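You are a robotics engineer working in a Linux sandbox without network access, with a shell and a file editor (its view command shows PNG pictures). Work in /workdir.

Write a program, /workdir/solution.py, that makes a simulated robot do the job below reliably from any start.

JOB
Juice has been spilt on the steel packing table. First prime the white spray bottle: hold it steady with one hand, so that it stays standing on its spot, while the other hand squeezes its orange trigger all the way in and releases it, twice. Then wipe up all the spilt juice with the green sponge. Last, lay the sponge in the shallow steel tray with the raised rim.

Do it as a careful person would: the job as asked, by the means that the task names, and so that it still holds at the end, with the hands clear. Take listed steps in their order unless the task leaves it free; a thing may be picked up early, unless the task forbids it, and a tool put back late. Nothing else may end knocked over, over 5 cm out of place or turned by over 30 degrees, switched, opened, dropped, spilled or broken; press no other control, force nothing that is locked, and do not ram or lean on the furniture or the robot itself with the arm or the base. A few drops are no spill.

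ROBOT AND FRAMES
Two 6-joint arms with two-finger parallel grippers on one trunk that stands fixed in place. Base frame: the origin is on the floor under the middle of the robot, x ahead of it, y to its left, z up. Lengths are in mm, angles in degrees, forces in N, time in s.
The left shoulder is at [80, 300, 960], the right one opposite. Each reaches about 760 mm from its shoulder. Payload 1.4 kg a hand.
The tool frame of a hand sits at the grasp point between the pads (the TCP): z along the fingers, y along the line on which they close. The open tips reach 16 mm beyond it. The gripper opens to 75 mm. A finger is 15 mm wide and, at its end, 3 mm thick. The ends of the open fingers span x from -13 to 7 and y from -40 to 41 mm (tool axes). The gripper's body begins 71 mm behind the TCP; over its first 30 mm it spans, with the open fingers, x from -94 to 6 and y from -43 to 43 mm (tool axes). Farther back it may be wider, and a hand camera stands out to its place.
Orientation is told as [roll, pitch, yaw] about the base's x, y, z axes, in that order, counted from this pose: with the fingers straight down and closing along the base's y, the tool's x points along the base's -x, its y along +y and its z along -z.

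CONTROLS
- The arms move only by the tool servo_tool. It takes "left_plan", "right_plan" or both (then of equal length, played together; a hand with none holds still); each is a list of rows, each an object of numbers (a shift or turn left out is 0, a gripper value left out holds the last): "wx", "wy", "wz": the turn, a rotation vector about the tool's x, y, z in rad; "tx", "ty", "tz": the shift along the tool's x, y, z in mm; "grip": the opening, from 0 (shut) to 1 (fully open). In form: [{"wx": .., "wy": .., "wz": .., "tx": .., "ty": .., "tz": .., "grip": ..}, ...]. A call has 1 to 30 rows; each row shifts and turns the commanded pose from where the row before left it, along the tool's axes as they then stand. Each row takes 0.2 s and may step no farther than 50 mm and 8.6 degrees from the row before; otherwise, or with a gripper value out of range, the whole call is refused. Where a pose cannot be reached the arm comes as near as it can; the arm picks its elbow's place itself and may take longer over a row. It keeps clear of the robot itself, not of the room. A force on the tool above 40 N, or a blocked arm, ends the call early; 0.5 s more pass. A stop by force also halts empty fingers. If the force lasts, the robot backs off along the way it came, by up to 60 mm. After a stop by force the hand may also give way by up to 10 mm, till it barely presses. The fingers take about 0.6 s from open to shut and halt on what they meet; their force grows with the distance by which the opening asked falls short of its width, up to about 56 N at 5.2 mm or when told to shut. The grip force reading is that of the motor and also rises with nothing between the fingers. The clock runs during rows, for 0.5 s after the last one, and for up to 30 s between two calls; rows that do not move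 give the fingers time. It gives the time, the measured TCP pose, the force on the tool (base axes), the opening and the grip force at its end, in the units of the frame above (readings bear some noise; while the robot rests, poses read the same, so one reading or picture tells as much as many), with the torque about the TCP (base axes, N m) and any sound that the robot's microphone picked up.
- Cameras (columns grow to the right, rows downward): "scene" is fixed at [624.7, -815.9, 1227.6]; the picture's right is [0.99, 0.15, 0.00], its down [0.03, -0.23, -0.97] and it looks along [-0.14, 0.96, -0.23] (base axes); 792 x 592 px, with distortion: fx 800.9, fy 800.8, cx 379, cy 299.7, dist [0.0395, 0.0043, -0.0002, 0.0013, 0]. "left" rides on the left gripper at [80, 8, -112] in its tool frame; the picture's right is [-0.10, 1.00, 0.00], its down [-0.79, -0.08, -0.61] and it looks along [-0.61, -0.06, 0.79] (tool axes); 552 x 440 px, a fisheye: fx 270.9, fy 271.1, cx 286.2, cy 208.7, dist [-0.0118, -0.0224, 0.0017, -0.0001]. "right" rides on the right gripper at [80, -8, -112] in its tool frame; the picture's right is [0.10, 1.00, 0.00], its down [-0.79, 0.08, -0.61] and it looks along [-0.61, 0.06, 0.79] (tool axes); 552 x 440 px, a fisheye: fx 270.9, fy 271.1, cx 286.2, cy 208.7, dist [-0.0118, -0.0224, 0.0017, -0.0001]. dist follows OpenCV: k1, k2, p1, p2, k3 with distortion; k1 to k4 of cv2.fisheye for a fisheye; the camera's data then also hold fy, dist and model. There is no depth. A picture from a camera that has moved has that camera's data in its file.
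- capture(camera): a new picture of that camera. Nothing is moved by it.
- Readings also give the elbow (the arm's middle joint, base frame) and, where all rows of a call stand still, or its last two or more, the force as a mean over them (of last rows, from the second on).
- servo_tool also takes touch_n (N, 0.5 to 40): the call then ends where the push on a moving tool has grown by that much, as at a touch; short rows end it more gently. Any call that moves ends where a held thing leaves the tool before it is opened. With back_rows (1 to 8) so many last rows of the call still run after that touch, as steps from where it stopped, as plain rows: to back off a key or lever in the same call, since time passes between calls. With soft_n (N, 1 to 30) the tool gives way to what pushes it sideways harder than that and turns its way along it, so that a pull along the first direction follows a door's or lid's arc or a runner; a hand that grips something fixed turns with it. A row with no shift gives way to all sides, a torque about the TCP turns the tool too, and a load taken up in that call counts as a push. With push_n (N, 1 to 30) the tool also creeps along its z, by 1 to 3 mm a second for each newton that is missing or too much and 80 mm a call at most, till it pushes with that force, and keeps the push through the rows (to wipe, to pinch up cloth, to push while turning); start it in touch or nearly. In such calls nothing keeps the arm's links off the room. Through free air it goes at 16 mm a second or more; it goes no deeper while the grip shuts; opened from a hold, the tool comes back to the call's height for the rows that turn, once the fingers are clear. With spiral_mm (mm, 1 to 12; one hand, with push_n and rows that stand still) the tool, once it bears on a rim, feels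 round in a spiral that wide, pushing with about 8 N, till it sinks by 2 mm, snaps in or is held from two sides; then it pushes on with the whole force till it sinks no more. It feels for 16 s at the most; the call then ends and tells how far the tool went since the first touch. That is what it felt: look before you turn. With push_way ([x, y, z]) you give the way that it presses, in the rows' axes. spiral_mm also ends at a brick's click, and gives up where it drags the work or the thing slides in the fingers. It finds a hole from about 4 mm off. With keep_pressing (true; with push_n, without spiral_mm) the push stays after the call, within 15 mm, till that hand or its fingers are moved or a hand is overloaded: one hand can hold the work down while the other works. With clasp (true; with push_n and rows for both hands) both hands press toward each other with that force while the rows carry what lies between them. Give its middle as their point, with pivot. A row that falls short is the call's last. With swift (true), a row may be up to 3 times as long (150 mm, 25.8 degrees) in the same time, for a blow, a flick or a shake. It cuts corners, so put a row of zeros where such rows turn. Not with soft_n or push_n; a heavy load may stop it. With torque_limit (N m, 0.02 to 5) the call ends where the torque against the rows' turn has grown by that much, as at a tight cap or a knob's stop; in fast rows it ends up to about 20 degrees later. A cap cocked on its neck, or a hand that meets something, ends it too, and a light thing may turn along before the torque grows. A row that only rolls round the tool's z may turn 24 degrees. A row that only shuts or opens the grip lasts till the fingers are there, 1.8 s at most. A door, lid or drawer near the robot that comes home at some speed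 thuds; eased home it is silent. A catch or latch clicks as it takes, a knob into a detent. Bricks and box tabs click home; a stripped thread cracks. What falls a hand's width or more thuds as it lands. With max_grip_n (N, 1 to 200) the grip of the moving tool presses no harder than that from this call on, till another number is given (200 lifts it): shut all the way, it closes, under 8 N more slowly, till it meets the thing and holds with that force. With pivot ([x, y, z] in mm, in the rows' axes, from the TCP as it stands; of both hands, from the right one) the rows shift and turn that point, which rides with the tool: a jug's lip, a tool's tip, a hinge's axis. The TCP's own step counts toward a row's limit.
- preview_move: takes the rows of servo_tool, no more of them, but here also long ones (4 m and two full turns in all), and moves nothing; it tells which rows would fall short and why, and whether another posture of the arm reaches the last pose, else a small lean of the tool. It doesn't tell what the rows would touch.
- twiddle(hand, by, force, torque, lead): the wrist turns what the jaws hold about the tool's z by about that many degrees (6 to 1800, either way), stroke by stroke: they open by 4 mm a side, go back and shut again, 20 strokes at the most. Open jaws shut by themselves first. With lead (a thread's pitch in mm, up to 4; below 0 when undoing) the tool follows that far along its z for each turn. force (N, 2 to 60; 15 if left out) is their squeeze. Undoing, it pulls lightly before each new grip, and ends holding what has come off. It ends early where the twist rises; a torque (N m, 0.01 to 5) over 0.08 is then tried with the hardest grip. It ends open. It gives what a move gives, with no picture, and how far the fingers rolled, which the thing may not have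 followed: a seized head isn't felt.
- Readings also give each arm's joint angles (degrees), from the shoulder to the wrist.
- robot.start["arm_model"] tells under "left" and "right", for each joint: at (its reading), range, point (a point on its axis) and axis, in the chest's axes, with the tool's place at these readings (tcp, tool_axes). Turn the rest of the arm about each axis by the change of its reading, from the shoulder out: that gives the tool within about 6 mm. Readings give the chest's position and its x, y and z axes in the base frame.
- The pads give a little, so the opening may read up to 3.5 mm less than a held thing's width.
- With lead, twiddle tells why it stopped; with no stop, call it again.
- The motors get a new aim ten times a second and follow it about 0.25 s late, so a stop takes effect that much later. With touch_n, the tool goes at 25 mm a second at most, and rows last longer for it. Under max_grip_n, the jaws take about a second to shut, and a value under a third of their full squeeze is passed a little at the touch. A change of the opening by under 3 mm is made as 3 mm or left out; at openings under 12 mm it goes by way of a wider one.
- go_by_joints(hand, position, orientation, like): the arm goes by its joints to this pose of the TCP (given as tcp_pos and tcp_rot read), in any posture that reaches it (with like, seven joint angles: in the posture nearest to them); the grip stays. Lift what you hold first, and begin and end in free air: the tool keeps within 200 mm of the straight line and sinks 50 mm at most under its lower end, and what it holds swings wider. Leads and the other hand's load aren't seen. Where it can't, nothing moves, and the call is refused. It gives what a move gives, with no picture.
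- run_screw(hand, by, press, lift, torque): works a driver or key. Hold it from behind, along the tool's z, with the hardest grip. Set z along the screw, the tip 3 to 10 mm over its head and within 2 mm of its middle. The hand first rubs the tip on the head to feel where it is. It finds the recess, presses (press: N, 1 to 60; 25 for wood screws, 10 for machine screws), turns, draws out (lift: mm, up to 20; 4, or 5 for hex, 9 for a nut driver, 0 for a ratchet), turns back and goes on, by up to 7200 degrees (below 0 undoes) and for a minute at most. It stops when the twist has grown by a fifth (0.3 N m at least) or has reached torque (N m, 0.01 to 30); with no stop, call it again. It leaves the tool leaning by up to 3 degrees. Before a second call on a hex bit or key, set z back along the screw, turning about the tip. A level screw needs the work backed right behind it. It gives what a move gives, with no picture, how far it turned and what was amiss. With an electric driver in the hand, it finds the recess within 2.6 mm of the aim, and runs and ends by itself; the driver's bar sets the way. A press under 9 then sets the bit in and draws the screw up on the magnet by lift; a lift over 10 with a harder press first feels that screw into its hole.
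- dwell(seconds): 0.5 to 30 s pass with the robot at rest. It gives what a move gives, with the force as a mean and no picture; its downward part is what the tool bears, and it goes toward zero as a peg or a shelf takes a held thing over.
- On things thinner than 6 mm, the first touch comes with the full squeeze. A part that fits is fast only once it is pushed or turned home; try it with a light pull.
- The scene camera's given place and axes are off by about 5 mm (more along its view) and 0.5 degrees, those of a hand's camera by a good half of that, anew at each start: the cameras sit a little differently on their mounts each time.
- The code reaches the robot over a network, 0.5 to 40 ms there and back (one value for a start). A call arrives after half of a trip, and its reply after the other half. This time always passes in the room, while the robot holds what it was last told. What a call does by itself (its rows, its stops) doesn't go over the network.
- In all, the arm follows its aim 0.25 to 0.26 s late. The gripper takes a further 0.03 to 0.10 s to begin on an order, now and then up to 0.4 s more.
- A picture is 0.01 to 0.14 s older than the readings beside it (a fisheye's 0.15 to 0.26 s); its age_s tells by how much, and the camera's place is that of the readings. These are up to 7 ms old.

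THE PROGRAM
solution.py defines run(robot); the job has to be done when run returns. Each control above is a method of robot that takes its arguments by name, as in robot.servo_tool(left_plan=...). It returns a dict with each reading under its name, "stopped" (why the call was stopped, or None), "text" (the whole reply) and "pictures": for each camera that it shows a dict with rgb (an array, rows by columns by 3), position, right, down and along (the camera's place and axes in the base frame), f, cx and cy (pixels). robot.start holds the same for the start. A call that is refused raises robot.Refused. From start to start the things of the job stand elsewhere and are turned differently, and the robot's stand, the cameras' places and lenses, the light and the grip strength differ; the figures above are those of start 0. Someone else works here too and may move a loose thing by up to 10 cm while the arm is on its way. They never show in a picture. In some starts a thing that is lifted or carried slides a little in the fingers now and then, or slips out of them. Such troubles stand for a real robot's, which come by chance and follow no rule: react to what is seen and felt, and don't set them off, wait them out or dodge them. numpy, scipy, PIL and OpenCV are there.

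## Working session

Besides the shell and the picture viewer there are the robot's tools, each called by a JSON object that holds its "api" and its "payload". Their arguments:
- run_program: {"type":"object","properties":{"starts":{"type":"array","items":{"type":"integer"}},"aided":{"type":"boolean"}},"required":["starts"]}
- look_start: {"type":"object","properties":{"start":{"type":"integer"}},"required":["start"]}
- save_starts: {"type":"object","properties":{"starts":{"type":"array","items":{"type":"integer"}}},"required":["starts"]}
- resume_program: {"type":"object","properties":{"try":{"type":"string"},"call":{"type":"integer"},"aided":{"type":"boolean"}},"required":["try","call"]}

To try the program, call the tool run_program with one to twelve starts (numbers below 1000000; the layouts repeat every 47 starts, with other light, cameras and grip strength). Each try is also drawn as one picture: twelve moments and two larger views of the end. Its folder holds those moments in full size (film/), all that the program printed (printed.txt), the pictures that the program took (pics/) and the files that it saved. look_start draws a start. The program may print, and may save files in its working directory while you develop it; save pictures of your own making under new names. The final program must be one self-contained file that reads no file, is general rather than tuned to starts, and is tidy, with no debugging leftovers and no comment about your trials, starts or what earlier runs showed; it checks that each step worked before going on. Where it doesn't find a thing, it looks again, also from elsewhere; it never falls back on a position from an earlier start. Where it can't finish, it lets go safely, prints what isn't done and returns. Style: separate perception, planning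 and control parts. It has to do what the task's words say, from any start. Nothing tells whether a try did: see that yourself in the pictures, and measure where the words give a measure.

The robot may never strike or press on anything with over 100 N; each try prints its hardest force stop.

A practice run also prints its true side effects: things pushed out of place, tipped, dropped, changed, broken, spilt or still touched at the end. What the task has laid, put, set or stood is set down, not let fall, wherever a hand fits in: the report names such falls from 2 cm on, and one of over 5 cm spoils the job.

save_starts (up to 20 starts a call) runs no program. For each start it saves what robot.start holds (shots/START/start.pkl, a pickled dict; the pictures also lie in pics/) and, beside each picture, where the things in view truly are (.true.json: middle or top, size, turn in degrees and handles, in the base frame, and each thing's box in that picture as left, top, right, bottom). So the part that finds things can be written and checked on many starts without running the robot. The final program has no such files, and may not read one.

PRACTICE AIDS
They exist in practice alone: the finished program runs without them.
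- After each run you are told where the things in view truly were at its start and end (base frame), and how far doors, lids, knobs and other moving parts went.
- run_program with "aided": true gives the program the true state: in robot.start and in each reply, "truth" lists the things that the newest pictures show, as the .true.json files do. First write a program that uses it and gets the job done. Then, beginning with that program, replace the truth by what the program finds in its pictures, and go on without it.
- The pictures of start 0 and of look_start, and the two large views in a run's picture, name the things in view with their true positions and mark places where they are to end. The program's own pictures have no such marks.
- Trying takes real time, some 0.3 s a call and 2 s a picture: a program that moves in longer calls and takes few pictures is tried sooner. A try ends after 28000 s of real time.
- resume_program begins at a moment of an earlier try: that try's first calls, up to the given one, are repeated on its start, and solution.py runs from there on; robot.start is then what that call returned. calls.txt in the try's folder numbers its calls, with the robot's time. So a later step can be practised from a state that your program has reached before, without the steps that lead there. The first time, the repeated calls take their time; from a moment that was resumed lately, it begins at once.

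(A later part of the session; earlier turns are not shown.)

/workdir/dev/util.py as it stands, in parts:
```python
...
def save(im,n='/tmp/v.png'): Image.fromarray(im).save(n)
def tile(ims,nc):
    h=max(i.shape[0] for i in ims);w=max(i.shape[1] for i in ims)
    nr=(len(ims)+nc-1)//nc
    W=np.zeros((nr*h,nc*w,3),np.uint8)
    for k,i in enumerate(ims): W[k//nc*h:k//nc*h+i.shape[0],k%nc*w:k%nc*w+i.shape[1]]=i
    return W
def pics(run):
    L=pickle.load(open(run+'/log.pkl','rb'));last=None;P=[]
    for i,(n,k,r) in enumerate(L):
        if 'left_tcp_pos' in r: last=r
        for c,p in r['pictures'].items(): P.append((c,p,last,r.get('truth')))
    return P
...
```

```bash
cd /workdir; cat src/b_shapes.py src/c_vision.py
```

```text
# =============================================================================
# SHAPES: the things and the hand, each in its own frame
# =============================================================================

TABLE_Z = 900.0

# The bottle's x axis points along its nozzle. Rows: height, half width, half thickness.
BOTTLE_PROFILE = np.array([(0, 45, 21.5), (6, 53.7, 29.6), (96, 53.7, 29.6), (110, 50.4, 27.4), (125, 42.8, 24.5),
                           (174, 16.7, 15.6), (182, 14.2, 14.2), (207, 14.2, 14.2)], float)
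NECK_RADIUS, COLLAR_RADIUS = 14.2, 16.7
TRIGGER_PIVOT = np.array([35.0, 0.0, 248.0])
TRIGGER_TRAVEL = 20.0
SPONGE_SIZE = np.array([89.0, 59.0, 32.0])
TRAY_SIZE = np.array([212.0, 162.0, 22.0])


class Part:
    """A convex piece of one colour."""

    def __init__(self, colour, corners):
        hull = ConvexHull(np.asarray(corners, float))
        self.colour = colour
        self.corners = hull.points[hull.vertices]
        self.faces = np.unique(hull.equations.round(5), axis=0)

    def moved(self, frame):
        return Part(self.colour, apply(frame, self.corners))

    def entry(self, origin, rays):
        """Where rays from origin enter the piece, in ray lengths; infinite if they miss it."""
        rate = rays @ self.faces[:, :3].T
        length = -(self.faces[:, :3] @ origin + self.faces[:, 3]) / np.where(np.abs(rate) < 1e-9, 1e-9, rate)
        near = np.where(rate <= -1e-9, length, -np.inf).max(1)
        far = np.where(rate > -1e-9, length, np.inf).min(1)
        return np.where((near < far) & (far > 0), near, np.inf)


def oval(z, half_x, half_y, squareness=2.0, count=32):
    angle = np.linspace(0, 2 * math.pi, count, endpoint=False)
    cos, sin = np.cos(angle), np.sin(angle)
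    radius = (np.abs(cos) ** squareness + np.abs(sin) ** squareness) ** (-1 / squareness)
    return np.column_stack([half_x * radius * cos, half_y * radius * sin, np.full(count, float(z))])


def bottle_section(z, count=32):
    half_x, half_y = (np.interp(z, BOTTLE_PROFILE[:, 0], BOTTLE_PROFILE[:, i]) for i in (1, 2))
    return oval(z, half_x, half_y, np.interp(z, (100, 180), (2.6, 2.1)), count)


def drum(colour, radius, low, high):
    return Part(colour, np.vstack([oval(z, radius, radius) for z in (low, high)]))


def slab(colour, side_view, half_width):
    return Part(colour, [(x, y, z) for x, z in side_view for y in (-half_width, half_width)])


def block(colour, low, high):
    return Part(colour, [(x, y, z) for x in (low[0], high[0]) for y in (low[1], high[1]) for z in (low[2], high[2])])


def rounded(part, radius):
    """The part grown by radius, with its edges bevelled."""
    return Part(part.colour, (part.corners[:, None] + radius * np.vstack([np.eye(3), -np.eye(3)])).reshape(-1, 3))


BOTTLE_FIXED = [
    Part("white", np.vstack([bottle_section(z) for z in BOTTLE_PROFILE[:6, 0]])),
    drum("white", NECK_RADIUS, 170, 207),
    rounded(slab("white", [(-19.3, 238.4), (43, 251.3), (40.6, 266.7), (-22.4, 262.8), (-27.7, 260.2)], 9.4), 3),
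    rounded(slab("white", [(-19.3, 238.4), (-27.7, 260.2), (-37.5, 232.2), (-36.3, 228.2)], 9.4), 3),
    drum("orange", COLLAR_RADIUS, 207, 224.7),
    drum("orange", 10.9, 224.7, 236),
    rounded(block("orange", (44, -6.6, 251.8), (56.8, 6.6, 265)), 1.5),
]
TRIGGER = [rounded(slab("orange", [(34.1, 243.2), (39.5, 243), (46.2, 218.9), (40.4, 219.6)], 5.7), 1.5),
           rounded(slab("orange", [(46.2, 218.9), (40.4, 219.6), (42.6, 201), (39.8, 200.8)], 5.7), 1.5)]
BOTTLE = BOTTLE_FIXED + TRIGGER
WHITE_PARTS, ORANGE_PARTS = slice(0, 4), slice(4, None)

SPONGE = [rounded(block("green", (-41.4, -26.8, 4.5), (41.4, 26.8, 29.2)), 3)]

# The bag sealer beside the bottle; its x axis runs from the hinge to the raised handle.
SEALER = [
    block("blue", (-221, -56, 0), (105, 12, 31)),
    block("blue", (-221, -56, 31), (-151, -9, 74.5)),
    block("blue", (-221, -12, 31), (-204, 12, 74.5)),
    slab("blue", [(-174, 31), (104, 143.5), (95, 162), (-181, 52)], 11.3),
    rounded(slab("dark", [(113, 179), (185, 209), (180, 220), (107, 188.5)], 4.6), 6),
]

# The open fingers in the tool frame, from three cross sections each.
FINGER_SECTIONS = [[(5, 38, 17), (5, 40.3, 17), (-3.3, 37.7, 13.8)],
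                   [(6.4, 37.7, -12), (6.4, 44, -12), (-18.6, 37.7, -0.8)],
                   [(8.5, 37.7, -54), (8.5, 58.8, -54), (-36.2, 37.7, -27.1)]]
OPEN_FINGERS = [Part("dark", np.array(first + second) * (1, side, 1))
                for side in (-1, 1) for first, second in zip(FINGER_SECTIONS, FINGER_SECTIONS[1:])]


@lru_cache(maxsize=None)
def finger_balls(opening):
    """Balls (x, y, z, radius) that fill both fingers, in the tool frame."""
    balls = []
    for side in (-1, 1):
        for z, edge, fin in [(13, 4, -8), (5, 6, -14), (-6, 7, -22), (-18, 9, -30), (-32, 11, -41),
                             (-45, 12, -58), (-59, 13, -92)]:
            radius = max(2.5, 1.5 + 0.155 * (16 - z))
            count = max(2, math.ceil((edge - fin - 2 * radius) / max(1.5 * radius, 7)) + 1)
            balls += [(x, side * (opening / 2 + radius), z, radius)
                      for x in np.linspace(edge - radius, fin + radius, count)]
    return np.array(balls)


PALM_BALLS = np.array([(x, y, -78, 12) for x in np.linspace(-84, -4, 5) for y in np.linspace(-33, 33, 4)]
                      + [(-44, 0, z, 31) for z in (-105, -130, -155, -175)] + [(-82, 0, -98, 18)]
                      + [(x, 0, -122, 8) for x in (0, 20, 40, 60)] + [(88, 0, -121, 21)], float)
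FINGER_BALLS = len(finger_balls(0))


def arm_balls(hand, joints, opening):
    """Centres (..., n, 3) and radii (n) of balls that fill fingers, palm, camera, wrist and forearm."""
    tool, points = forward(hand, joints)
    local = np.vstack([finger_balls(round(opening)), PALM_BALLS])
    centres = np.einsum("...ij,kj->...ki", tool[..., :3, :3], local[:, :3]) + tool[..., None, :3, 3]
    elbow, bend, motor = points[..., 1:2, :], points[..., 2:3, :], points[..., 3:4, :]
    forearm = bend + (elbow - bend) * np.linspace(0, 1, 6)[:, None]
    return np.concatenate([centres, motor, forearm], -2), np.r_[local[:, 3], 42, 40, 36, 36, 36, 36, 45]


# =============================================================================
# PERCEPTION
# =============================================================================

class View:
    """One picture, its lens, the best known pose of its camera and what the robot hides in it."""

    def __init__(self, picture, doubt=(6.0, 0.6)):
        self.rgb = np.asarray(picture["rgb"])[..., :3]
        self.size = np.array(self.rgb.shape[1::-1])
        self.focal = np.array([picture["f"], picture.get("fy", picture["f"])], float)
        self.centre = np.array([picture["cx"], picture["cy"]], float)
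        self.fisheye = picture.get("model") == "fisheye"
        self.lens = np.r_[np.asarray(picture.get("dist", ()), float), np.zeros(5)][:5]
        axes = np.column_stack([picture["right"], picture["down"], picture["along"]])
        self.frame = pose(Rotation.from_matrix(axes).as_matrix(), picture["position"])
        self.doubt = doubt
        self.hidden = np.zeros(self.rgb.shape[:2], np.uint8)
        if self.fisheye:
            rows, columns = np.indices(self.hidden.shape)
            self.hidden[np.hypot(columns - self.centre[0], rows - self.centre[1]) > 1.03 * self.focal[0]] = 1
        self.colours = colour_maps(self.rgb)

    @property
    def eye(self):
        return self.frame[:3, 3]

    def project(self, points):
        local = (np.asarray(points, float) - self.eye) @ self.frame[:3, :3]
        k = self.lens
        if self.fisheye:
            radius = np.hypot(local[..., 0], local[..., 1]) + 1e-9
            angle = np.minimum(np.arctan2(radius, local[..., 2]), 1.6)
            square = angle * angle
            bent = angle * (1 + square * (k[0] + square * (k[1] + square * (k[2] + square * k[3]))))
            flat = local[..., :2] * (bent / radius)[..., None]
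        else:
            x, y = np.moveaxis(np.clip(local[..., :2] / np.maximum(local[..., 2:], 1e-3), -2, 2), -1, 0)
            square = x * x + y * y
            gain = 1 + square * (k[0] + square * (k[1] + square * k[4]))
            flat = np.stack([x * gain + 2 * k[2] * x * y + k[3] * (square + 2 * x * x),
                             y * gain + 2 * k[3] * x * y + k[2] * (square + 2 * y * y)], -1)
        return flat * self.focal + self.centre

    def rays(self, pixels):
        flat = ((np.asarray(pixels, float) - self.centre) / self.focal).reshape(-1, 1, 2)
        if self.fisheye:
            flat = cv2.fisheye.undistortPoints(flat, np.eye(3), self.lens[:4])
        else:
            flat = cv2.undistortPoints(flat, np.eye(3), self.lens)
        return unit(np.column_stack([flat[:, 0], np.ones(len(flat))])) @ self.frame[:3, :3].T

    def on_level(self, pixels, z):
        """Where the pixels' rays meet the level plane at z; far away for rays that do not descend."""
        rays = self.rays(pixels)
        return self.eye + rays * ((z - self.eye[2]) / np.minimum(rays[:, 2], -1e-4))[:, None]

    def shows(self, pixels):
        return sample(self.hidden, pixels, cv2.INTER_NEAREST, outside=1) == 0

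    def hide(self, centres, radii):
        """Marks the balls' images as hidden."""
        offsets = centres - self.eye
        distance = np.linalg.norm(offsets, axis=1)
        ahead = (offsets @ self.frame[:3, 2] > 0.3 * distance) & (distance > radii + 40)
        if not ahead.any():
            return
        first = unit(np.cross(offsets[ahead], self.frame[:3, 0]))
        second = unit(np.cross(offsets[ahead], first))
        ring = oval(0, 1, 1, count=12)
        rims = ring[:, 0, None] * first[:, None] + ring[:, 1, None] * second[:, None]
        for rim in self.project(centres[ahead, None] + radii[ahead, None, None] * rims):
            cv2.fillPoly(self.hidden, [rim.round().astype(np.int32)], 1)


def sample(image, pixels, how=cv2.INTER_LINEAR, outside=None):
    """The image's values at pixels (..., 2)."""
    pixels = np.asarray(pixels, np.float32)
    if pixels.size == 0:
        return np.zeros(pixels.shape[:-1] + image.shape[2:], image.dtype)
    grid = np.ascontiguousarray(pixels.reshape((-1,) + pixels.shape[-2:]))
    border = cv2.BORDER_REPLICATE if outside is None else cv2.BORDER_CONSTANT
    values = cv2.remap(image, grid, None, how, borderMode=border, borderValue=outside or 0)
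    return values.reshape(pixels.shape[:-1] + image.shape[2:])


def colour_maps(rgb):
    """How much each pixel has of each named colour, with the camera's cast taken out."""
    image = cv2.GaussianBlur(rgb.astype(np.float32), (0, 0), 0.7)
    top, bottom = image.max(2), image.min(2)
    grey = (top > 50) & (top < 240) & (top - bottom < 0.3 * top)
    if grey.sum() > 500:
        shares = image[grey] / image[grey].mean(1, keepdims=True)
        image /= np.median(shares, axis=0)
    red, green, blue = np.moveaxis(image, -1, 0)
    light = image.mean(2)
    return {"orange": (2 * red - 1.5 * green - 0.5 * blue) / (red + 60),
            "juice": (red - blue) / (red + 20),
            "green": (2 * green - 1.4 * red - 0.6 * blue) / (green + 30) - np.maximum(blue - green, 0) / 15,
            "blue": (blue - red) / (blue + 30) - np.maximum(green - blue, 0) / 40,
            "white": np.log(blue + 40),
            "dark": -0.6 * np.log(image.max(2) + 40),
            "light": np.log(light + 20)}


# ----- the room's straight edges tell how a camera is truly turned -----

def straight_edges(view):
    """Straight edges in a picture, as the rays through their two ends."""
    focal = view.focal[0] * (0.9 if view.fisheye else 1.0)
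    half = (view.size * (0.75 if view.fisheye else 0.5)).astype(int)
    x, y = np.meshgrid(np.arange(-half[0], half[0]), np.arange(-half[1], half[1]))
    pixels = view.project(apply(view.frame, np.dstack([x, y, np.full(x.shape, focal)])))
    grey = cv2.createCLAHE(2.0, (4, 4)).apply(cv2.cvtColor(np.ascontiguousarray(view.rgb), cv2.COLOR_RGB2GRAY))
    found = cv2.createLineSegmentDetector().detect(sample(grey, pixels))[0]
    if found is None:
        return np.zeros((0, 2, 3))
    ends = found.reshape(-1, 2, 2) - half
    ends = unit(np.dstack([ends, np.full(ends.shape[:2], focal)])) @ view.frame[:3, :3].T
    along = ends[:, :1] + np.linspace(0.05, 0.95, 7)[:, None] * (ends[:, 1:] - ends[:, :1])
    seen = view.shows(view.project(view.eye + along)).mean(1) > 0.7
    return ends[seen & (np.linalg.norm(ends[:, 0] - ends[:, 1], axis=1) * view.focal[0] > 12)]


def square_up(view, room, doubt):
    """The turn (a rotation vector) that lines the picture's edges up with the room's axes, and its
    information matrix. doubt is how far off the camera may be about each axis, in degrees."""
    ends = straight_edges(view)
    if len(ends) < 8:
        return np.zeros(3), np.zeros((3, 3))
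    length = np.linalg.norm(ends[:, 0] - ends[:, 1], axis=1) * view.focal[0]
    normal, middle = unit(np.cross(ends[:, 0], ends[:, 1])), unit(ends.sum(1))
    noise = np.hypot(0.003, 0.45 / length)[:, None]
    prior = np.diag(1 / np.radians(np.broadcast_to(doubt, 3)) ** 2)

    def misfit(axes):
        lever = np.sqrt(np.maximum(1 - (middle @ axes) ** 2, 0.05))
        return normal @ axes / lever, lever

    steps = [np.radians(np.linspace(-2, 2, 15) * d) for d in np.broadcast_to(doubt, 3)]
    tries = np.stack(np.meshgrid(*steps), -1).reshape(-1, 3)
    error = np.abs(misfit(turn(-tries) @ room)[0]).min(-1)
    support = np.exp(-0.5 * error ** 2 / (noise[:, 0] ** 2 + 0.012 ** 2)) @ np.sqrt(length / 30)
    vector = tries[np.argmax(support - 0.5 * (tries @ prior * tries).sum(1))]
    information = np.zeros((3, 3))
    for slack in (0.012, 0.008, 0.005, 0.003, 0.0, 0.0, 0.0):
        axes = turn(-vector) @ room
        error, lever = misfit(axes)
        weight = np.exp(-0.5 * error ** 2 / (4 * noise ** 2 + slack ** 2)) / noise ** 2
        weight *= np.abs(error) <= np.abs(error).min(1, keepdims=True)
        slope = np.cross(normal[:, None], axes.T[None]) / lever[..., None]
        information = np.einsum("ea,eai,eaj->ij", weight, slope, slope)
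        pull = np.einsum("ea,eai->i", weight * error, slope) + prior @ vector
        vector = vector - np.linalg.solve(information + prior, pull)
    return vector, information


# ----- fitting a shape's outline to the pictures -----

def outline(parts, eye, spacing, screens=()):
    """Points on the visible outlines of the parts as seen from eye, the outward direction at each
    and the index of its part. Screens are further parts that may hide them."""
    points, outward, owner = [], [], []
    for index, part in enumerate(parts):
        sight = unit(part.corners.mean(0) - eye)
        first = unit(np.cross(sight, (0.1, 0.2, 1.0)))
        rays = part.corners - eye
        flat = rays @ np.column_stack([first, np.cross(sight, first)]) / np.maximum(rays @ sight, 1.0)[:, None]
        ring = part.corners[cv2.convexHull(flat.astype(np.float32) * 1000, returnPoints=False)[:, 0]]
        edges = np.roll(ring, -1, 0) - ring
        normals = np.cross(edges, unit(ring - eye))
        ends = np.r_[0, np.cumsum(np.linalg.norm(normals, axis=1))]
        marks = np.arange(spacing / 2, ends[-1], spacing)
        edge = np.searchsorted(ends, marks) - 1
        points.append(ring[edge] + edges[edge] * ((marks - ends[edge]) / np.diff(ends)[edge])[:, None])
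        side = np.sign(((points[-1] - part.corners.mean(0)) * normals[edge]).sum(1))
        outward.append(unit(normals[edge]) * side[:, None])
        owner.append(np.full(len(marks), index))
    points, outward, owner = np.vstack(points), np.vstack(outward), np.concatenate(owner)
    colours = np.array([part.colour for part in parts])[owner]
    keep = np.ones(len(points), bool)
    for index, part in enumerate(parts):
        covered = part.entry(eye, points - outward - eye) < 0.995
        merged = np.isfinite(part.entry(eye, points + 1.5 * outward - eye)) & (
            (colours == part.colour) | (colours == "white"))
        keep &= (owner == index) | ~(covered | merged)
    for screen, frame in screens:
        origin = apply(frame, eye)
        keep &= screen.entry(origin, apply(frame, points) - origin) > 1
    return points[keep], outward[keep], owner[keep]


def nearest_edges(view, pixels, normals, colours, reach):
    """For each outline point, how far along its normal its colour ends, and how sharply."""
    steps = np.arange(-reach - 1, reach + 1.01, 0.5)
    lines = pixels[:, None] + steps[:, None] * normals[:, None]
    profile = np.zeros(lines.shape[:2], np.float32)
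    for colour in set(colours):
        profile[colours == colour] = sample(view.colours[colour], lines[colours == colour])
    drop = (profile[:, :-4] - profile[:, 4:]) * view.shows(lines[:, 2:-2])
    steps = steps[2:-2]
    peak = (drop[:, 1:-1] >= drop[:, :-2]) & (drop[:, 1:-1] > drop[:, 2:])
    merit = np.where(peak, np.minimum(drop[:, 1:-1], 0.3) * np.exp(-0.8 * (steps[1:-1] / reach) ** 2), 0)
    row, best = np.arange(len(drop)), merit.argmax(1) + 1
    before, at, after = drop[row, best - 1], drop[row, best], drop[row, best + 1]
    offset = steps[best] + np.clip(0.25 * (before - after) / np.minimum(before - 2 * at + after, -1e-6), -0.5, 0.5)
    return offset, np.where(merit.max(1) > 0, at, 0)


class Sighting:
    """A shape fitted to pictures: its pose, the pose that each picture alone gives it, and for each
    picture how many outline points it shows of each part and how many of them lie on an edge."""

    def __init__(self, frame, seen_as, shown, matched):
        self.frame, self.seen_as = frame, seen_as
        self.shown, self.matched = np.array(shown), np.array(matched)

    def share(self, parts=slice(None), least=8):
        return self.matched[:, parts].sum() / max(self.shown[:, parts].sum(), least)


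def fit(views, parts, guess, doubt=(30, 30, 0.1, 0.01, 0.01, 25), reaches=(8, 6, 4, 3, 2, 2), screens=()):
    """Lays a shape's outline on the edges of the pictures. doubt is how far the guess may be off
    along and about the base's axes (mm, degrees); each camera may be off by its own doubt."""
    names = sorted({part.colour for part in parts})
    part_colours = np.array([part.colour for part in parts])
    width = 6 + len(names)
    spread = np.concatenate([doubt[:3], np.radians(doubt[3:])] + [
        [view.doubt[0]] * 3 + [math.radians(view.doubt[1])] * 3 + [0.4] * len(names) for view in views])
    state = np.zeros(len(spread))

    def frames():
        common = pose(turn(state[3:6]) @ guess[:3, :3], guess[:3, 3] + state[:3])
        own = state[6:].reshape(-1, width)
        return common, [shift(*(view.eye + slip[:3])) @ pose(turn(slip[3:6])) @ shift(*-view.eye) @ common
                        for view, slip in zip(views, own)]

    shown, matched = [], []
    for reach in reaches:
        slopes, errors, weights, owners = [], [], [], []
        for index, (view, frame) in enumerate(zip(views, frames()[1])):
            eye = apply(inverse(frame), view.eye)
            spacing = np.clip(2.5 * np.linalg.norm(eye - parts[-1].corners[0]) / view.focal[0], 1.5, 5.0)
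            points, outward, owner = outline(parts, eye, spacing, [(s, inverse(f) @ frame) for s, f in screens])
            points, outward = apply(frame, points), outward @ frame[:3, :3].T
            seen = view.shows(view.project(points))
            points, outward, owner = points[seen], outward[seen], owner[seen]
            pixels = view.project(points)
            tangent = unit(view.project(points + 0.1 * np.cross(outward, unit(points - view.eye))) - pixels)
            normals = unit(view.project(points + 0.1 * outward) - pixels)
            normals = unit(normals - tangent * (normals * tangent).sum(1, keepdims=True))
            offset, sharpness = nearest_edges(view, pixels, normals, part_colours[owner], reach)
            rate = np.column_stack([((view.project(points + 0.1 * axis) - pixels) * normals).sum(1) * 10
                                    for axis in np.eye(3)])
            swell = (part_colours[owner][:, None] == np.array(names)).astype(float)
            own = slice(6 + index * width, 6 + (index + 1) * width)
            slope = np.zeros((len(points), len(state)))
            slope[:, :6] = np.hstack([rate, np.cross(points - frame[:3, 3], rate)])
            slope[:, own] = np.hstack([rate, np.cross(points - view.eye, rate), swell])
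            slopes.append(slope)
            errors.append(offset - swell @ state[own][6:])
            weights.append(np.clip((sharpness - 0.02) / 0.06, 0, 1))
            owners.append(owner)
        slope, error, weight = np.vstack(slopes), np.concatenate(errors), np.concatenate(weights)
        step = np.zeros(len(state))
        for scale in (reach, 0.5 * reach, 0.3 * reach, 0.3 * reach):
            trust = 0.5 * weight / (1 + ((error - slope @ step) / max(scale, 0.8)) ** 2) ** 2
            step = np.linalg.solve(slope.T * trust @ slope + np.diag(spread ** -2.0),
                                   slope.T @ (trust * error) - state / spread ** 2)
        state += step
        shown = [np.bincount(owner, minlength=len(parts)) for owner in owners]
        matched = [np.bincount(owner, w * (np.abs(e - s @ step) < 1.0), len(parts))
                   for owner, w, e, s in zip(owners, weights, errors, slopes)]
    return Sighting(*frames(), shown, matched)
```

```bash
cd /workdir/dev; cat util.py lib.py logger.py e2.py plan0.py armerr.py
```

```text
import json,pickle,glob,os,numpy as np,cv2
from PIL import Image
def load(s):
    d=pickle.load(open(f'/workdir/shots/{s}/start.pkl','rb'))
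    T={}
    for c in ['left','right','scene']:
        for t in json.load(open(f'/workdir/shots/{s}/pics/000_{c}.true.json'))['things']: T[t['name']]=t
    return d,T
def allstarts(): return sorted(int(x) for x in os.listdir('/workdir/shots'))
def proj(p,P):
    R=np.array([p['right'],p['down'],p['along']])
    q=(np.asarray(P,float)-p['position'])@R.T
    k=p['dist']
    if p['model']=='fisheye':
        r=np.hypot(q[...,0],q[...,1])+1e-9; th=np.arctan2(r,q[...,2]); t2=th*th
        td=th*(1+t2*(k[0]+t2*(k[1]+t2*(k[2]+t2*k[3]))))
        x=q[...,0]/r*td;y=q[...,1]/r*td
    else:
        a=q[...,0]/q[...,2];b=q[...,1]/q[...,2];r2=a*a+b*b
        g=1+r2*(k[0]+r2*(k[1]+r2*k[4]))
        x=a*g+2*k[2]*a*b+k[3]*(r2+2*a*a);y=b*g+k[2]*(r2+2*b*b)+2*k[3]*a*b
    return np.stack([x*p['f']+p['cx'],y*p['fy']+p['cy']],-1)
def rect(p,o,u,v,ur,vr,sc):
    U,V=np.meshgrid(np.arange(ur[0],ur[1],1/sc),np.arange(vr[1],vr[0],-1/sc))
    P=np.asarray(o,float)+U[...,None]*np.asarray(u,float)+V[...,None]*np.asarray(v,float)
    m=proj(p,P).astype(np.float32)
    return cv2.remap(p['rgb'],m[...,0],m[...,1],cv2.INTER_CUBIC)
def grid(im,ur,vr,sc,step=20):
    im=im.copy();ov=im.copy()
    for a in range(int(np.ceil(ur[0]/step))*step,int(ur[1]),step):
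        x=int((a-ur[0])*sc);cv2.line(ov,(x,0),(x,im.shape[0]),(0,255,255),1)
    for a in range(int(np.ceil(vr[0]/step))*step,int(vr[1]),step):
        y=int((vr[1]-a)*sc);cv2.line(ov,(0,y),(im.shape[1],y),(0,255,255),1)
    im=cv2.addWeighted(im,.7,ov,.3,0)
    for a in range(int(np.ceil(ur[0]/step))*step,int(ur[1]),step):
        cv2.putText(im,str(a),(int((a-ur[0])*sc)+1,10),0,.35,(255,255,0))
    for a in range(int(np.ceil(vr[0]/step))*step,int(vr[1]),step):
        cv2.putText(im,str(a),(0,int((vr[1]-a)*sc)-1),0,.35,(255,255,0))
    return im
def save(im,n='/tmp/v.png'): Image.fromarray(im).save(n)
def tile(ims,nc):
    h=max(i.shape[0] for i in ims);w=max(i.shape[1] for i in ims)
    nr=(len(ims)+nc-1)//nc
    W=np.zeros((nr*h,nc*w,3),np.uint8)
    for k,i in enumerate(ims): W[k//nc*h:k//nc*h+i.shape[0],k%nc*w:k%nc*w+i.shape[1]]=i
    return W
def pics(run):
    L=pickle.load(open(run+'/log.pkl','rb'));last=None;P=[]
    for i,(n,k,r) in enumerate(L):
        if 'left_tcp_pos' in r: last=r
        for c,p in r['pictures'].items(): P.append((c,p,last,r.get('truth')))
    return P
def snum(run): return int(run.split('start')[-1].split('_')[0])
import sys,glob as _g
for _f in sorted(_g.glob('/workdir/src/[a-z]_*.py')): exec(compile(open(_f).read(),_f,'exec'))
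from util import load,pics,snum,save,tile,allstarts,pickle,glob,rect,grid
np.set_printoptions(precision=1,suppress=True,linewidth=200)
def rd(r,h): return pose(Rotation.from_euler('xyz',r[h+'_tcp_rot'],degrees=True).as_matrix()@FINGERS_DOWN,r[h+'_tcp_pos'])
def rq(r,h): return np.radians(np.delete(r[h+'_joint angles'],2))
def mkview(c,p,r):
    v=View(p)
    for h in HANDS:
        C,R=arm_balls(h,rq(r,h),r[h+'_width']);v.hide(C,R+(4 if h==c else 18))
    return v
def truth(s):
    d,T=load(s%47);b=T['spray bottle'];c=T['sponge']['centre'];t=T['shallow steel tray'];a=T['third spray bottle trigger']['axis']
    return dict(bottle=upright(*b['centre'][:2],900,bearing(a)-90)@shift(x=-2.2),sponge=upright(c[0],c[1],900,20),tray=upright(*t['centre'][:2],900,t['yaw']),sealer=upright(c[0]+283,c[1]-107,900,90))
def draw(v,items,sc=3,pad=25,box=None):
    im=cv2.resize(v.rgb,None,fx=sc,fy=sc,interpolation=cv2.INTER_CUBIC);A=[]
    for parts,F in items:
        P,_,o=outline(parts,apply(inverse(F),v.eye),max(1.2,2*np.linalg.norm(apply(F,parts[-1].corners[0])-v.eye)/v.focal[0]));px=v.project(apply(F,P));px=px[v.shows(px)];A.append(px)
        for x,y in px: cv2.circle(im,(int(round((x+.5)*sc-.5)),int(round((y+.5)*sc-.5))),1,(0,255,255) if parts[0].colour not in('blue','green') else (255,0,255),-1)
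    A=np.vstack(A)
    if len(A) and pad is not None:
        lo=np.maximum(A.min(0)-pad,0).astype(int)*sc;hi=(A.max(0)+pad).astype(int)*sc;im=im[lo[1]:hi[1],lo[0]:hi[0]]
    return im[::-1,::-1] if v.fisheye else im
def err(F,G): return np.r_[F[:3,3]-G[:3,3],np.degrees(turn_vector(F[:3,:3]@G[:3,:3].T))]
def jac(h,q):
    T=forward(h,q)[0];return np.array([err(forward(h,q+1e-4*e)[0],T) for e in np.eye(6)]).T/np.degrees(1e-4)
def calview(c,p,r):
    v=mkview(c,p,r);w,I=square_up(v,np.eye(3),4. if c!='scene' else .6)
    if c=='scene': v.frame=pose(turn(w)@v.frame[:3,:3],v.eye);v.doubt=(6,.2);return v
    q=rq(r,c);T=forward(c,q)[0];M=inverse(T)@v.frame;dq=np.zeros(6)
    for i in range(3):
        e=np.degrees(turn_vector(turn(w)@T[:3,:3]@forward(c,q+dq)[0][:3,:3].T));dq[3:]+=np.radians(np.linalg.solve(jac(c,q+dq)[3:,3:],e))
    v.tool=forward(c,q+dq)[0];v.frame=v.tool@M;v.doubt=(6,.3);v.dq=dq;return v
def fitsz(im,w,h):
    s=min(w/im.shape[1],h/im.shape[0]);return cv2.resize(im,None,fx=s,fy=s,interpolation=cv2.INTER_AREA)

import pickle as _pickle, time as _time
class _Log:
    def __init__(s, robot):
        s._r = robot; s.start = robot.start; s.Refused = robot.Refused; s.log = [("start", {}, robot.start)]
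    def __getattr__(s, name):
        f = getattr(s._r, name)
        def g(**kw):
            r = f(**kw); s.log.append((name, kw, r)); return r
        return g
    def dump(s):
        _pickle.dump([(a, b, dict(c)) for a, b, c in s.log], open("log.pkl", "wb"))
_inner_run = run
def run(robot):
    global _LOG
    _LOG = r = _Log(robot)
    try: _inner_run(r)
    finally:
        r.dump(); print("cpu", round(_time.process_time(), 1), "calls", len(r.log))
def rd(r,h): return pose(Rotation.from_euler('xyz',r[h+'_tcp_rot'],degrees=True).as_matrix()@FINGERS_DOWN,r[h+'_tcp_pos'])
def rows(a,ps):
    o=[]
    for p in ps:
        d=inverse(a)@p;w=turn_vector(d[:3,:3]);o.append(dict(zip(['wx','wy','wz','tx','ty','tz'],map(float,[*w,*d[:3,3]]))));a=p
    return o
PO=[{'left':pose(aim(-25,58),(370,150,1120)),'right':pose(aim(10,58),(370,-190,1120))},
    {'left':pose(aim(-10,22),(360,220,1150)),'right':pose(aim(40,22),(340,-100,1150))}]
def run(robot):
    np.set_printoptions(precision=1,suppress=True,linewidth=200)
    cmd={h:rd(robot.start,h) for h in HANDS}
    def go(T):
        n=max(len(straight(cmd[h],T[h])) for h in T)
        r=robot.servo_tool(**{h+'_plan':rows(cmd[h],[between(cmd[h],T[h],min(1,(i+1)/n)) for i in range(n+2)]) for h in T});cmd.update(T)
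        if r['stopped'] or 'reach' in r['text']: print(r['text'])
    go({h:pose(aim(0,85),(cmd[h][0,3],cmd[h][1,3],1020)) for h in HANDS})
    for T in PO:
        go(T)
        for h in T: robot.capture(camera=h)
    b=[t for t in robot.start['truth'] if t['name']=='spray bottle'][0]['centre']
    for h,z in [('left',1100),('right',1080)]:
        az=bearing([b[0]-60,b[1]-300*SIDE[h]]);d=math.hypot(b[0]-60,b[1]-300*SIDE[h])
        go({h:pose(aim(az,0),(b[0],b[1],z))@shift(z=-max(170,d-640))}); robot.capture(camera=h); go({h:PO[1][h]})
    robot.capture(camera='scene')
import sys;sys.path.insert(0,'/workdir/dev')
exec(open('/workdir/src/a_geometry.py').read())
from util import load
from functools import lru_cache
from scipy.spatial.distance import cdist
BZ=[0,98,110,140,172,182,205];BA=[54,54,51,34,17,14,14];BB=[29,29,28,22,15,14,14]
@lru_cache(None)
def balls(w):
    o=[]
    for s in(-1,1):
        for z,x0,x1 in[(13,4,-8),(5,6,-13),(-6,7,-20),(-18,9,-29),(-32,11,-40),(-45,12,-58),(-59,13,-92)]:
            r=max(2.5,(3+(16-z)*.31)/2)
            for x in np.linspace(x0-r,x1+r,max(2,math.ceil((x0-x1-2*r)/max(1.5*r,7))+1)):o.append((x,s*(w/2+r),z,r))
    nf=len(o)
    for x in np.linspace(-84,-4,5):
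        for y in np.linspace(-33,33,4):o.append((x,y,-78,12))
    for z in(-105,-130,-155,-175):o.append((-44,0,z,31))
    o+=[(-82,0,-98,18),(88,0,-121,21)]+[(x,0,-122,8) for x in(0,20,40,60)]
    return np.array(o,float),nf
def body(hand,T,w):
    b,nf=balls(w);q,sp,room=solve(hand,T);_,P=forward(hand,q)
    pts=np.einsum('nij,kj->nki',T[:,:3,:3],b[:,:3])+T[:,None,:3,3]
    arm=[P[:,3],P[:,2]]+[P[:,2]+(P[:,1]-P[:,2])*t for t in(.2,.4,.6,.8,1)]
    return np.concatenate([pts,np.stack(arm,1)],1),np.r_[b[:,3],[42,40,36,36,36,36,45]],nf,sp,room
def box(p,lo,hi):
    d=np.maximum(np.array(lo)-p,p-np.array(hi));return np.linalg.norm(np.maximum(d,0),axis=-1)+np.minimum(d.max(-1),0)
def rod(p,a,b,r):
    a=np.array(a,float);v=np.array(b)-a;t=np.clip((p-a)@v/(v@v),0,1);return np.linalg.norm(p-a-t[...,None]*v,axis=-1)-r
def d_body(p):
    z=p[...,2];a=np.interp(z,BZ,BA);b=np.interp(z,BZ,BB)
    return np.maximum(np.hypot(np.maximum(abs(p[...,0])-(a-b),0),p[...,1])-b,z-238)
def d_head(p): return np.minimum(box(p,(-40,-13,238),(59,13,270)),box(p,(-43,-13,225),(-30,13,250)))
def d_trig(p): return box(p,(36,-7.5,199),(48,7.5,246))
def d_seal(p): return np.min([box(p,(-15,-205,0),(52,115,32)),box(p,(-15,-205,0),(52,-130,75)),rod(p,(0,-170,40),(0,104,151),15),rod(p,(0,104,151),(0,120,188),10),rod(p,(0,115,186),(0,183,214),13)],0)
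def plan(Bp,Sp,others,verbose=True):
    Bi=inverse(Bp);Si=inverse(Sp)
    def env(P,r):
        d=np.minimum(d_seal(apply(Si,P)),P[...,2]-900)
        for F,lo,hi in others:d=np.minimum(d,box(apply(inverse(F),P),lo,hi))
        return (d-r).min(-1)
    H=[];S=[]
    for e in(0,180):
        for mis in(-24,-12,0,12,24):
            for dip in(-20,-10,0,10,20,35,50):
                for h,back in[(50,25),(70,25),(90,28),(110,26),(125,20),(140,14),(155,8)]:
                    H.append((('body',e+mis,dip,h),pose(aim(e+mis,dip),(-back*math.cos(math.radians(e)),0,h)),56,abs(mis)/12))
            if abs(mis)<13:
              for dip in(-20,-10,0,10,20,35,50):
                H.append((('head',e+mis,dip,254),pose(aim(e+mis,dip),(-18 if e==0 else 28,0,254)),26,1+abs(mis)/6))
    for az in range(0,360,12):
        for dip in(-20,-10,0,10,20,35):
            H.append((('neck',az,dip,182),pose(aim(az,dip),(0,0,182))@shift(z=-4),28,1))
            H.append((('shoulder',az,dip,158),pose(aim(az,dip),(0,0,158))@shift(z=-4),48,2))
    for e in(90,-90):
        for mis in(-24,-18,-12,-6,0,6,12,18,24):
            for dip in(-20,-10,0,10,20,30,40):
                S.append((('sq',e,mis,dip),pose(aim(e+mis,dip),(15.5,0,204))@shift(z=-6+31*abs(math.sin(math.radians(mis)))),75,(mis/10)**2+(dip/30)**2))
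    def filt(hand,C,hold):
        T=Bp@np.array([c[1] for c in C]);out=[]
        e=np.full(len(C),99.);sw=[]
        for bk in(0,25,60):
            P,r,nf,sp_,room_=body(hand,T@shift(z=-bk),75);sw.append(P)
            if bk==0:sp,room=sp_,room_
            else: room=np.minimum(room,room_+6)
            pb=apply(Bi,P);db=np.minimum(d_body(pb),d_trig(pb))-r;dh=d_head(pb)-r
            e=np.min([e,env(P,r),db[:,nf:].min(1),dh[:,nf:].min(1)],0)
            kind=np.array([c[0][0] for c in C])
            e=np.minimum(e,np.where(kind=='head',99,dh[:,:nf].min(1)+5))
            if hold:e=np.minimum(e,np.where(kind=='head',99,(d_trig(pb)-r)[:,:nf].min(1)+3))
        for i,c in enumerate(C):
            if sp[i]>1 and room[i]>3 and e[i]>8:
                cost=c[3]+max(0,20-e[i])/4+max(0,12-sp[i])/5+max(0,8-room[i])/3
                if hold:P,r,*_=body(hand,T[i:i+1],c[2]);out.append((cost,c[0],P[0],r,e[i],sp[i]))
                else: out.append((cost,c[0],np.vstack([p[i] for p in sw]),np.tile(r,3),e[i],sp[i]))
        return sorted(out,key=lambda c:c[0])
    best=(99,None);cnt=[]
    for hh in HANDS:
        Hs=filt(hh,[h for h in H if h[0][0] in KINDS],True);Ss=filt(OTHER[hh],S,False);cnt+=[len(Hs),len(Ss)]
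        for a in Hs:
            for b in Ss:
                if a[0]+b[0]>=best[0]:break
                g=(cdist(a[2],b[2])-a[3][:,None]-b[3]).min()
                c=a[0]+b[0]+max(0,25-g)/4
                if g>8 and c<best[0]:best=(round(c,1),hh,a[1],round(a[4]),round(a[5]),b[1],round(b[4]),round(b[5]),'gap',round(g))
    return best,cnt
KINDS=sys.argv[1].split(',')
for s in range(47):
    d,T=load(s);b=T['spray bottle'];c=T['sponge']['centre'];t=T['shallow steel tray']
    Bp=upright(*b['centre'][:2],900,b['yaw']+180)@shift(x=-1.5)
    o=[(upright(c[0],c[1],900,20),(-43,-28,0),(43,28,30)),(upright(*t['centre'][:2],900,t['yaw']),(-106,-81,0),(106,81,22))]
    r=plan(Bp,upright(c[0]+283,c[1]-107,900,0),o)
    print(s,int(np.hypot(Bp[0,3]-60,Bp[1,3]+300)),int(wrap(b['yaw']+180)),str(r).replace('np.float64','').replace("'",""))
from lib import *
def mount(c,P):
    M=[]
    for cc,p,r,_ in P:
        if cc!=c or r[c+'_width']<74: continue
        v=View(p,(2.5,.3));v.frame=inverse(rd(r,c))@v.frame;v.hidden[256:]=1
        f=fit([v],OPEN_FINGERS,np.eye(4),doubt=(.01,)*6,reaches=(16,12,8,6,4,3,2));M.append((f.share(),inverse(f.seen_as[0])@v.frame,f.seen_as[0][:3,3]))
    print('   mount',np.round([m[0]*100 for m in M]),np.mean([m[2] for m in M],0),np.std([m[2] for m in M],0))
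    return max(M,key=lambda m:m[0])[1]
D=[]
for run in sorted(glob.glob('../runs/005*')):
    P=pics(run);G=truth(snum(run));parts=[q.moved(shift(-600,-100,-900)@G[k]) for k,S in[('sealer',SEALER),('sponge',SPONGE),('bottle',BOTTLE)] for q in S]
    for h in HANDS:
        M=mount(h,P)
        for c,p,r,_ in P[3:]:
            if c!=h: continue
            v=calview(c,p,r);q=rq(r,c);T0=forward(c,q)[0];v.frame[:3,3]+=(T0[:3,3]-v.tool[:3,3])*.7;v.doubt=(10,.2)
            f=fit([v],parts,shift(600,100,900),doubt=(.01,)*6,reaches=(14,12,8,6,4,3,2,2))
            T=shift(600,100,900)@inverse(f.seen_as[0])@v.frame@inverse(M);e=err(T,T0);R=T0[:3,:3]
            print(snum(run),c,'%.2f'%f.share(),'base',e[:3],'tool',e[:3]@R,e[3:]@R,'dq',np.degrees(solve(c,T)[0]-q))
```

```bash
cd /workdir/dev; sed -i "s|^            print(snum(run),c,'%.2f'.*|            D.append((snum(run),c,q,T0,T,f.share()));print(snum(run),c,'%.2f'%f.share(),'tool',e[:3]@R,e[3:]@R,'dq',np.degrees(solve(c,T)[0]-q))|" armerr.py; echo "pickle.dump(D,open('/tmp/armerr.pkl','wb'))" >> armerr.py; python3 armerr.py | grep -v mount
```

```text
1 left 0.80 tool [-1.5 -0.3  1.6] [-0.6 -0.7  0.3] dq [ 0.4 -0.3  0.8 -1.1  0.8  0.1]
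1 left 0.74 tool [ 3.2 -2.7 -4.7] [-0.1 -1.2  0.9] dq [ 1.6 -2.   2.  -1.1  1.6 -0.5]
1 left 0.63 tool [ 1.6 -3.  -8.1] [-0.1 -1.3  0.5] dq [ 0.5 -1.5  3.6 -3.4  0.6 -0.5]
1 right 0.82 tool [-2.7 10.1 -0.7] [-1.5 -2.7 -0.4] dq [ 1.5 -1.9  2.5 -3.4 -0.3  0.6]
1 right 0.78 tool [-7.7  9.  -4.3] [-0.8 -2.9 -1.4] dq [ 2.  -1.8  1.4 -2.5  0.9 -0.4]
1 right 0.63 tool [-10.1   6.1  -8.7] [-1.3 -2.6 -1.7] dq [ 0.4 -2.2  3.5 -3.9 -0.9 -1.6]
12 left 0.73 tool [4.8 5.7 5.8] [-1.4  3.  -0.4] dq [-0.4  2.1 -1.4  2.4  1.1  0.1]
12 left 0.75 tool [12.7  2.8  4.6] [-1.   2.6  0.2] dq [-0.1  0.8  0.7  1.1  0.7  0.2]
12 left 0.70 tool [16.3  0.2  6.5] [-0.9  2.9 -0.6] dq [ 0.3  2.3 -1.1  1.7  1.2  0.6]
12 right 0.86 tool [-1.4  8.3 -3.3] [ 3.7 -4.1  1.8] dq [ 4.3 -2.5  3.1 -3.3  6.8  4.9]
12 right 0.81 tool [-7.7  9.  -4.2] [ 4.1 -3.   1.4] dq [ 5.4 -2.   1.5 -2.7  9.1  3.5]
12 right 0.38 tool [-5.  -5.6 -1.5] [ 3.5 -3.   1.7] dq [ 0.4 -0.2  2.1 -4.9  4.   1.6]
26 left 0.81 tool [ 6.8  9.9 12.9] [-1.5  5.7  3.3] dq [-0.5  4.5 -3.1  4.3  1.4 -3.6]
26 left 0.81 tool [19.4  4.4 17.6] [-0.8  5.4  3.9] dq [-0.4  4.1 -0.2  1.6  0.4 -3.3]
26 left 0.11 tool [  9.8  -6.  -22.8] [-0.4  5.4  3. ] dq [ 1.7 -4.5  1.9  7.9  2.2 -2.8]
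26 right 0.82 tool [-3.   7.3  2.2] [ 0.7 -1.9  1.9] dq [ 1.7 -0.7  1.5 -2.3  1.9  3.1]
26 right 0.78 tool [-3.5  3.8 -3.3] [ 1.1 -1.4  1.3] dq [ 1.6 -1.1  0.7 -1.   2.6  2. ]
26 right 0.77 tool [-3.7  3.8 -2.4] [ 0.2 -0.9  1.2] dq [ 0.4 -0.7  1.1 -1.3  0.7  1.2]
29 left 0.78 tool [3.7 4.  5.3] [-0.8  2.4 -1.9] dq [-0.6  1.7 -1.1  1.8  0.4  1.3]
29 left 0.80 tool [ 9.2 -0.6  6.1] [-0.6  2.4 -1. ] dq [ 0.2  1.5 -0.   1.1  0.6  1.5]
29 left 0.70 tool [14.4  4.   7.2] [-0.7  2.7 -1.3] dq [-0.6  2.4 -1.4  1.8  0.1  1.3]
29 right 0.79 tool [-1.5  4.5 -1.2] [ 0.5 -1.9  0.1] dq [ 1.4 -1.3  1.6 -2.   1.5  1.1]
29 right 0.70 tool [-4.8  3.8 -5.1] [ 1.  -1.6 -0.4] dq [ 1.8 -1.5  0.6 -0.9  2.7  0.4]
29 right 0.75 tool [-6.4  4.6 -3.9] [ 0.4 -1.8 -0.3] dq [ 1.1 -1.   1.3 -2.1  1.5 -0.3]
3 left 0.75 tool [4.3 2.8 5. ] [ 2.4  2.5 -3.6] dq [-2.4  1.7 -1.   1.8 -3.6  1.4]
3 left 0.78 tool [11.1 -1.7  4.7] [ 2.1  2.4 -2.3] dq [-2.3  0.7  0.7  0.8 -4.4  1.6]
3 left 0.76 tool [13.1  0.4  6.4] [ 2.3  2.5 -2.3] dq [-1.8  2.3 -1.1  1.3 -4.1  2.2]
3 right 0.84 tool [-2.7  4.5  0. ] [ 1.3 -1.8  1.8] dq [ 1.6 -0.8  1.1 -1.7  2.5  2.9]
3 right 0.78 tool [-2.9  4.1 -0.5] [ 1.5 -1.2  1.6] dq [ 1.9 -0.7  0.7 -1.3  3.2  2.5]
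3 right 0.76 tool [-3.2  5.1 -2.7] [ 1.1 -1.   1.7] dq [ 1.  -0.6  1.  -1.3  2.2  1.7]
4 left 0.82 tool [ 7.9  9.3 12.4] [0.5 6.2 2.2] dq [-1.7  4.9 -3.8  5.1 -1.2 -3.7]
4 left 0.80 tool [23.1  3.6 19.5] [0.8 6.2 3.4] dq [-1.7  4.3  0.   1.8 -2.5 -3.5]
4 left 0.15 tool [ 16.9  -3.  -17.8] [1.3 5.7 2.5] dq [ 0.7 -3.7 -0.6 10.  -0.5 -2.5]
4 right 0.83 tool [0.8 1.7 5.2] [-0.3  0.7 -3.9] dq [ 0.6  0.8  0.2 -0.2 -0.1 -3.3]
4 right 0.80 tool [ 4.6 -1.   6. ] [-0.2  0.8 -4.2] dq [ 0.6  0.9  0.4 -0.5  0.4 -4.1]
4 right 0.77 tool [ 7.9 -3.8  3.1] [-0.6  1.1 -4.7] dq [-0.3  1.1 -0.5  0.5 -0.8 -4.8]
```

```bash
cd /workdir/dev; python3 -c "
from lib import *
P=pics('../runs/005_start12');Q=pics('../runs/005_start29')
save(tile([p[1]['rgb'][::-1,::-1] for p in P[3:7]+Q[3:5]],3))"
```

```text
(no output)
```

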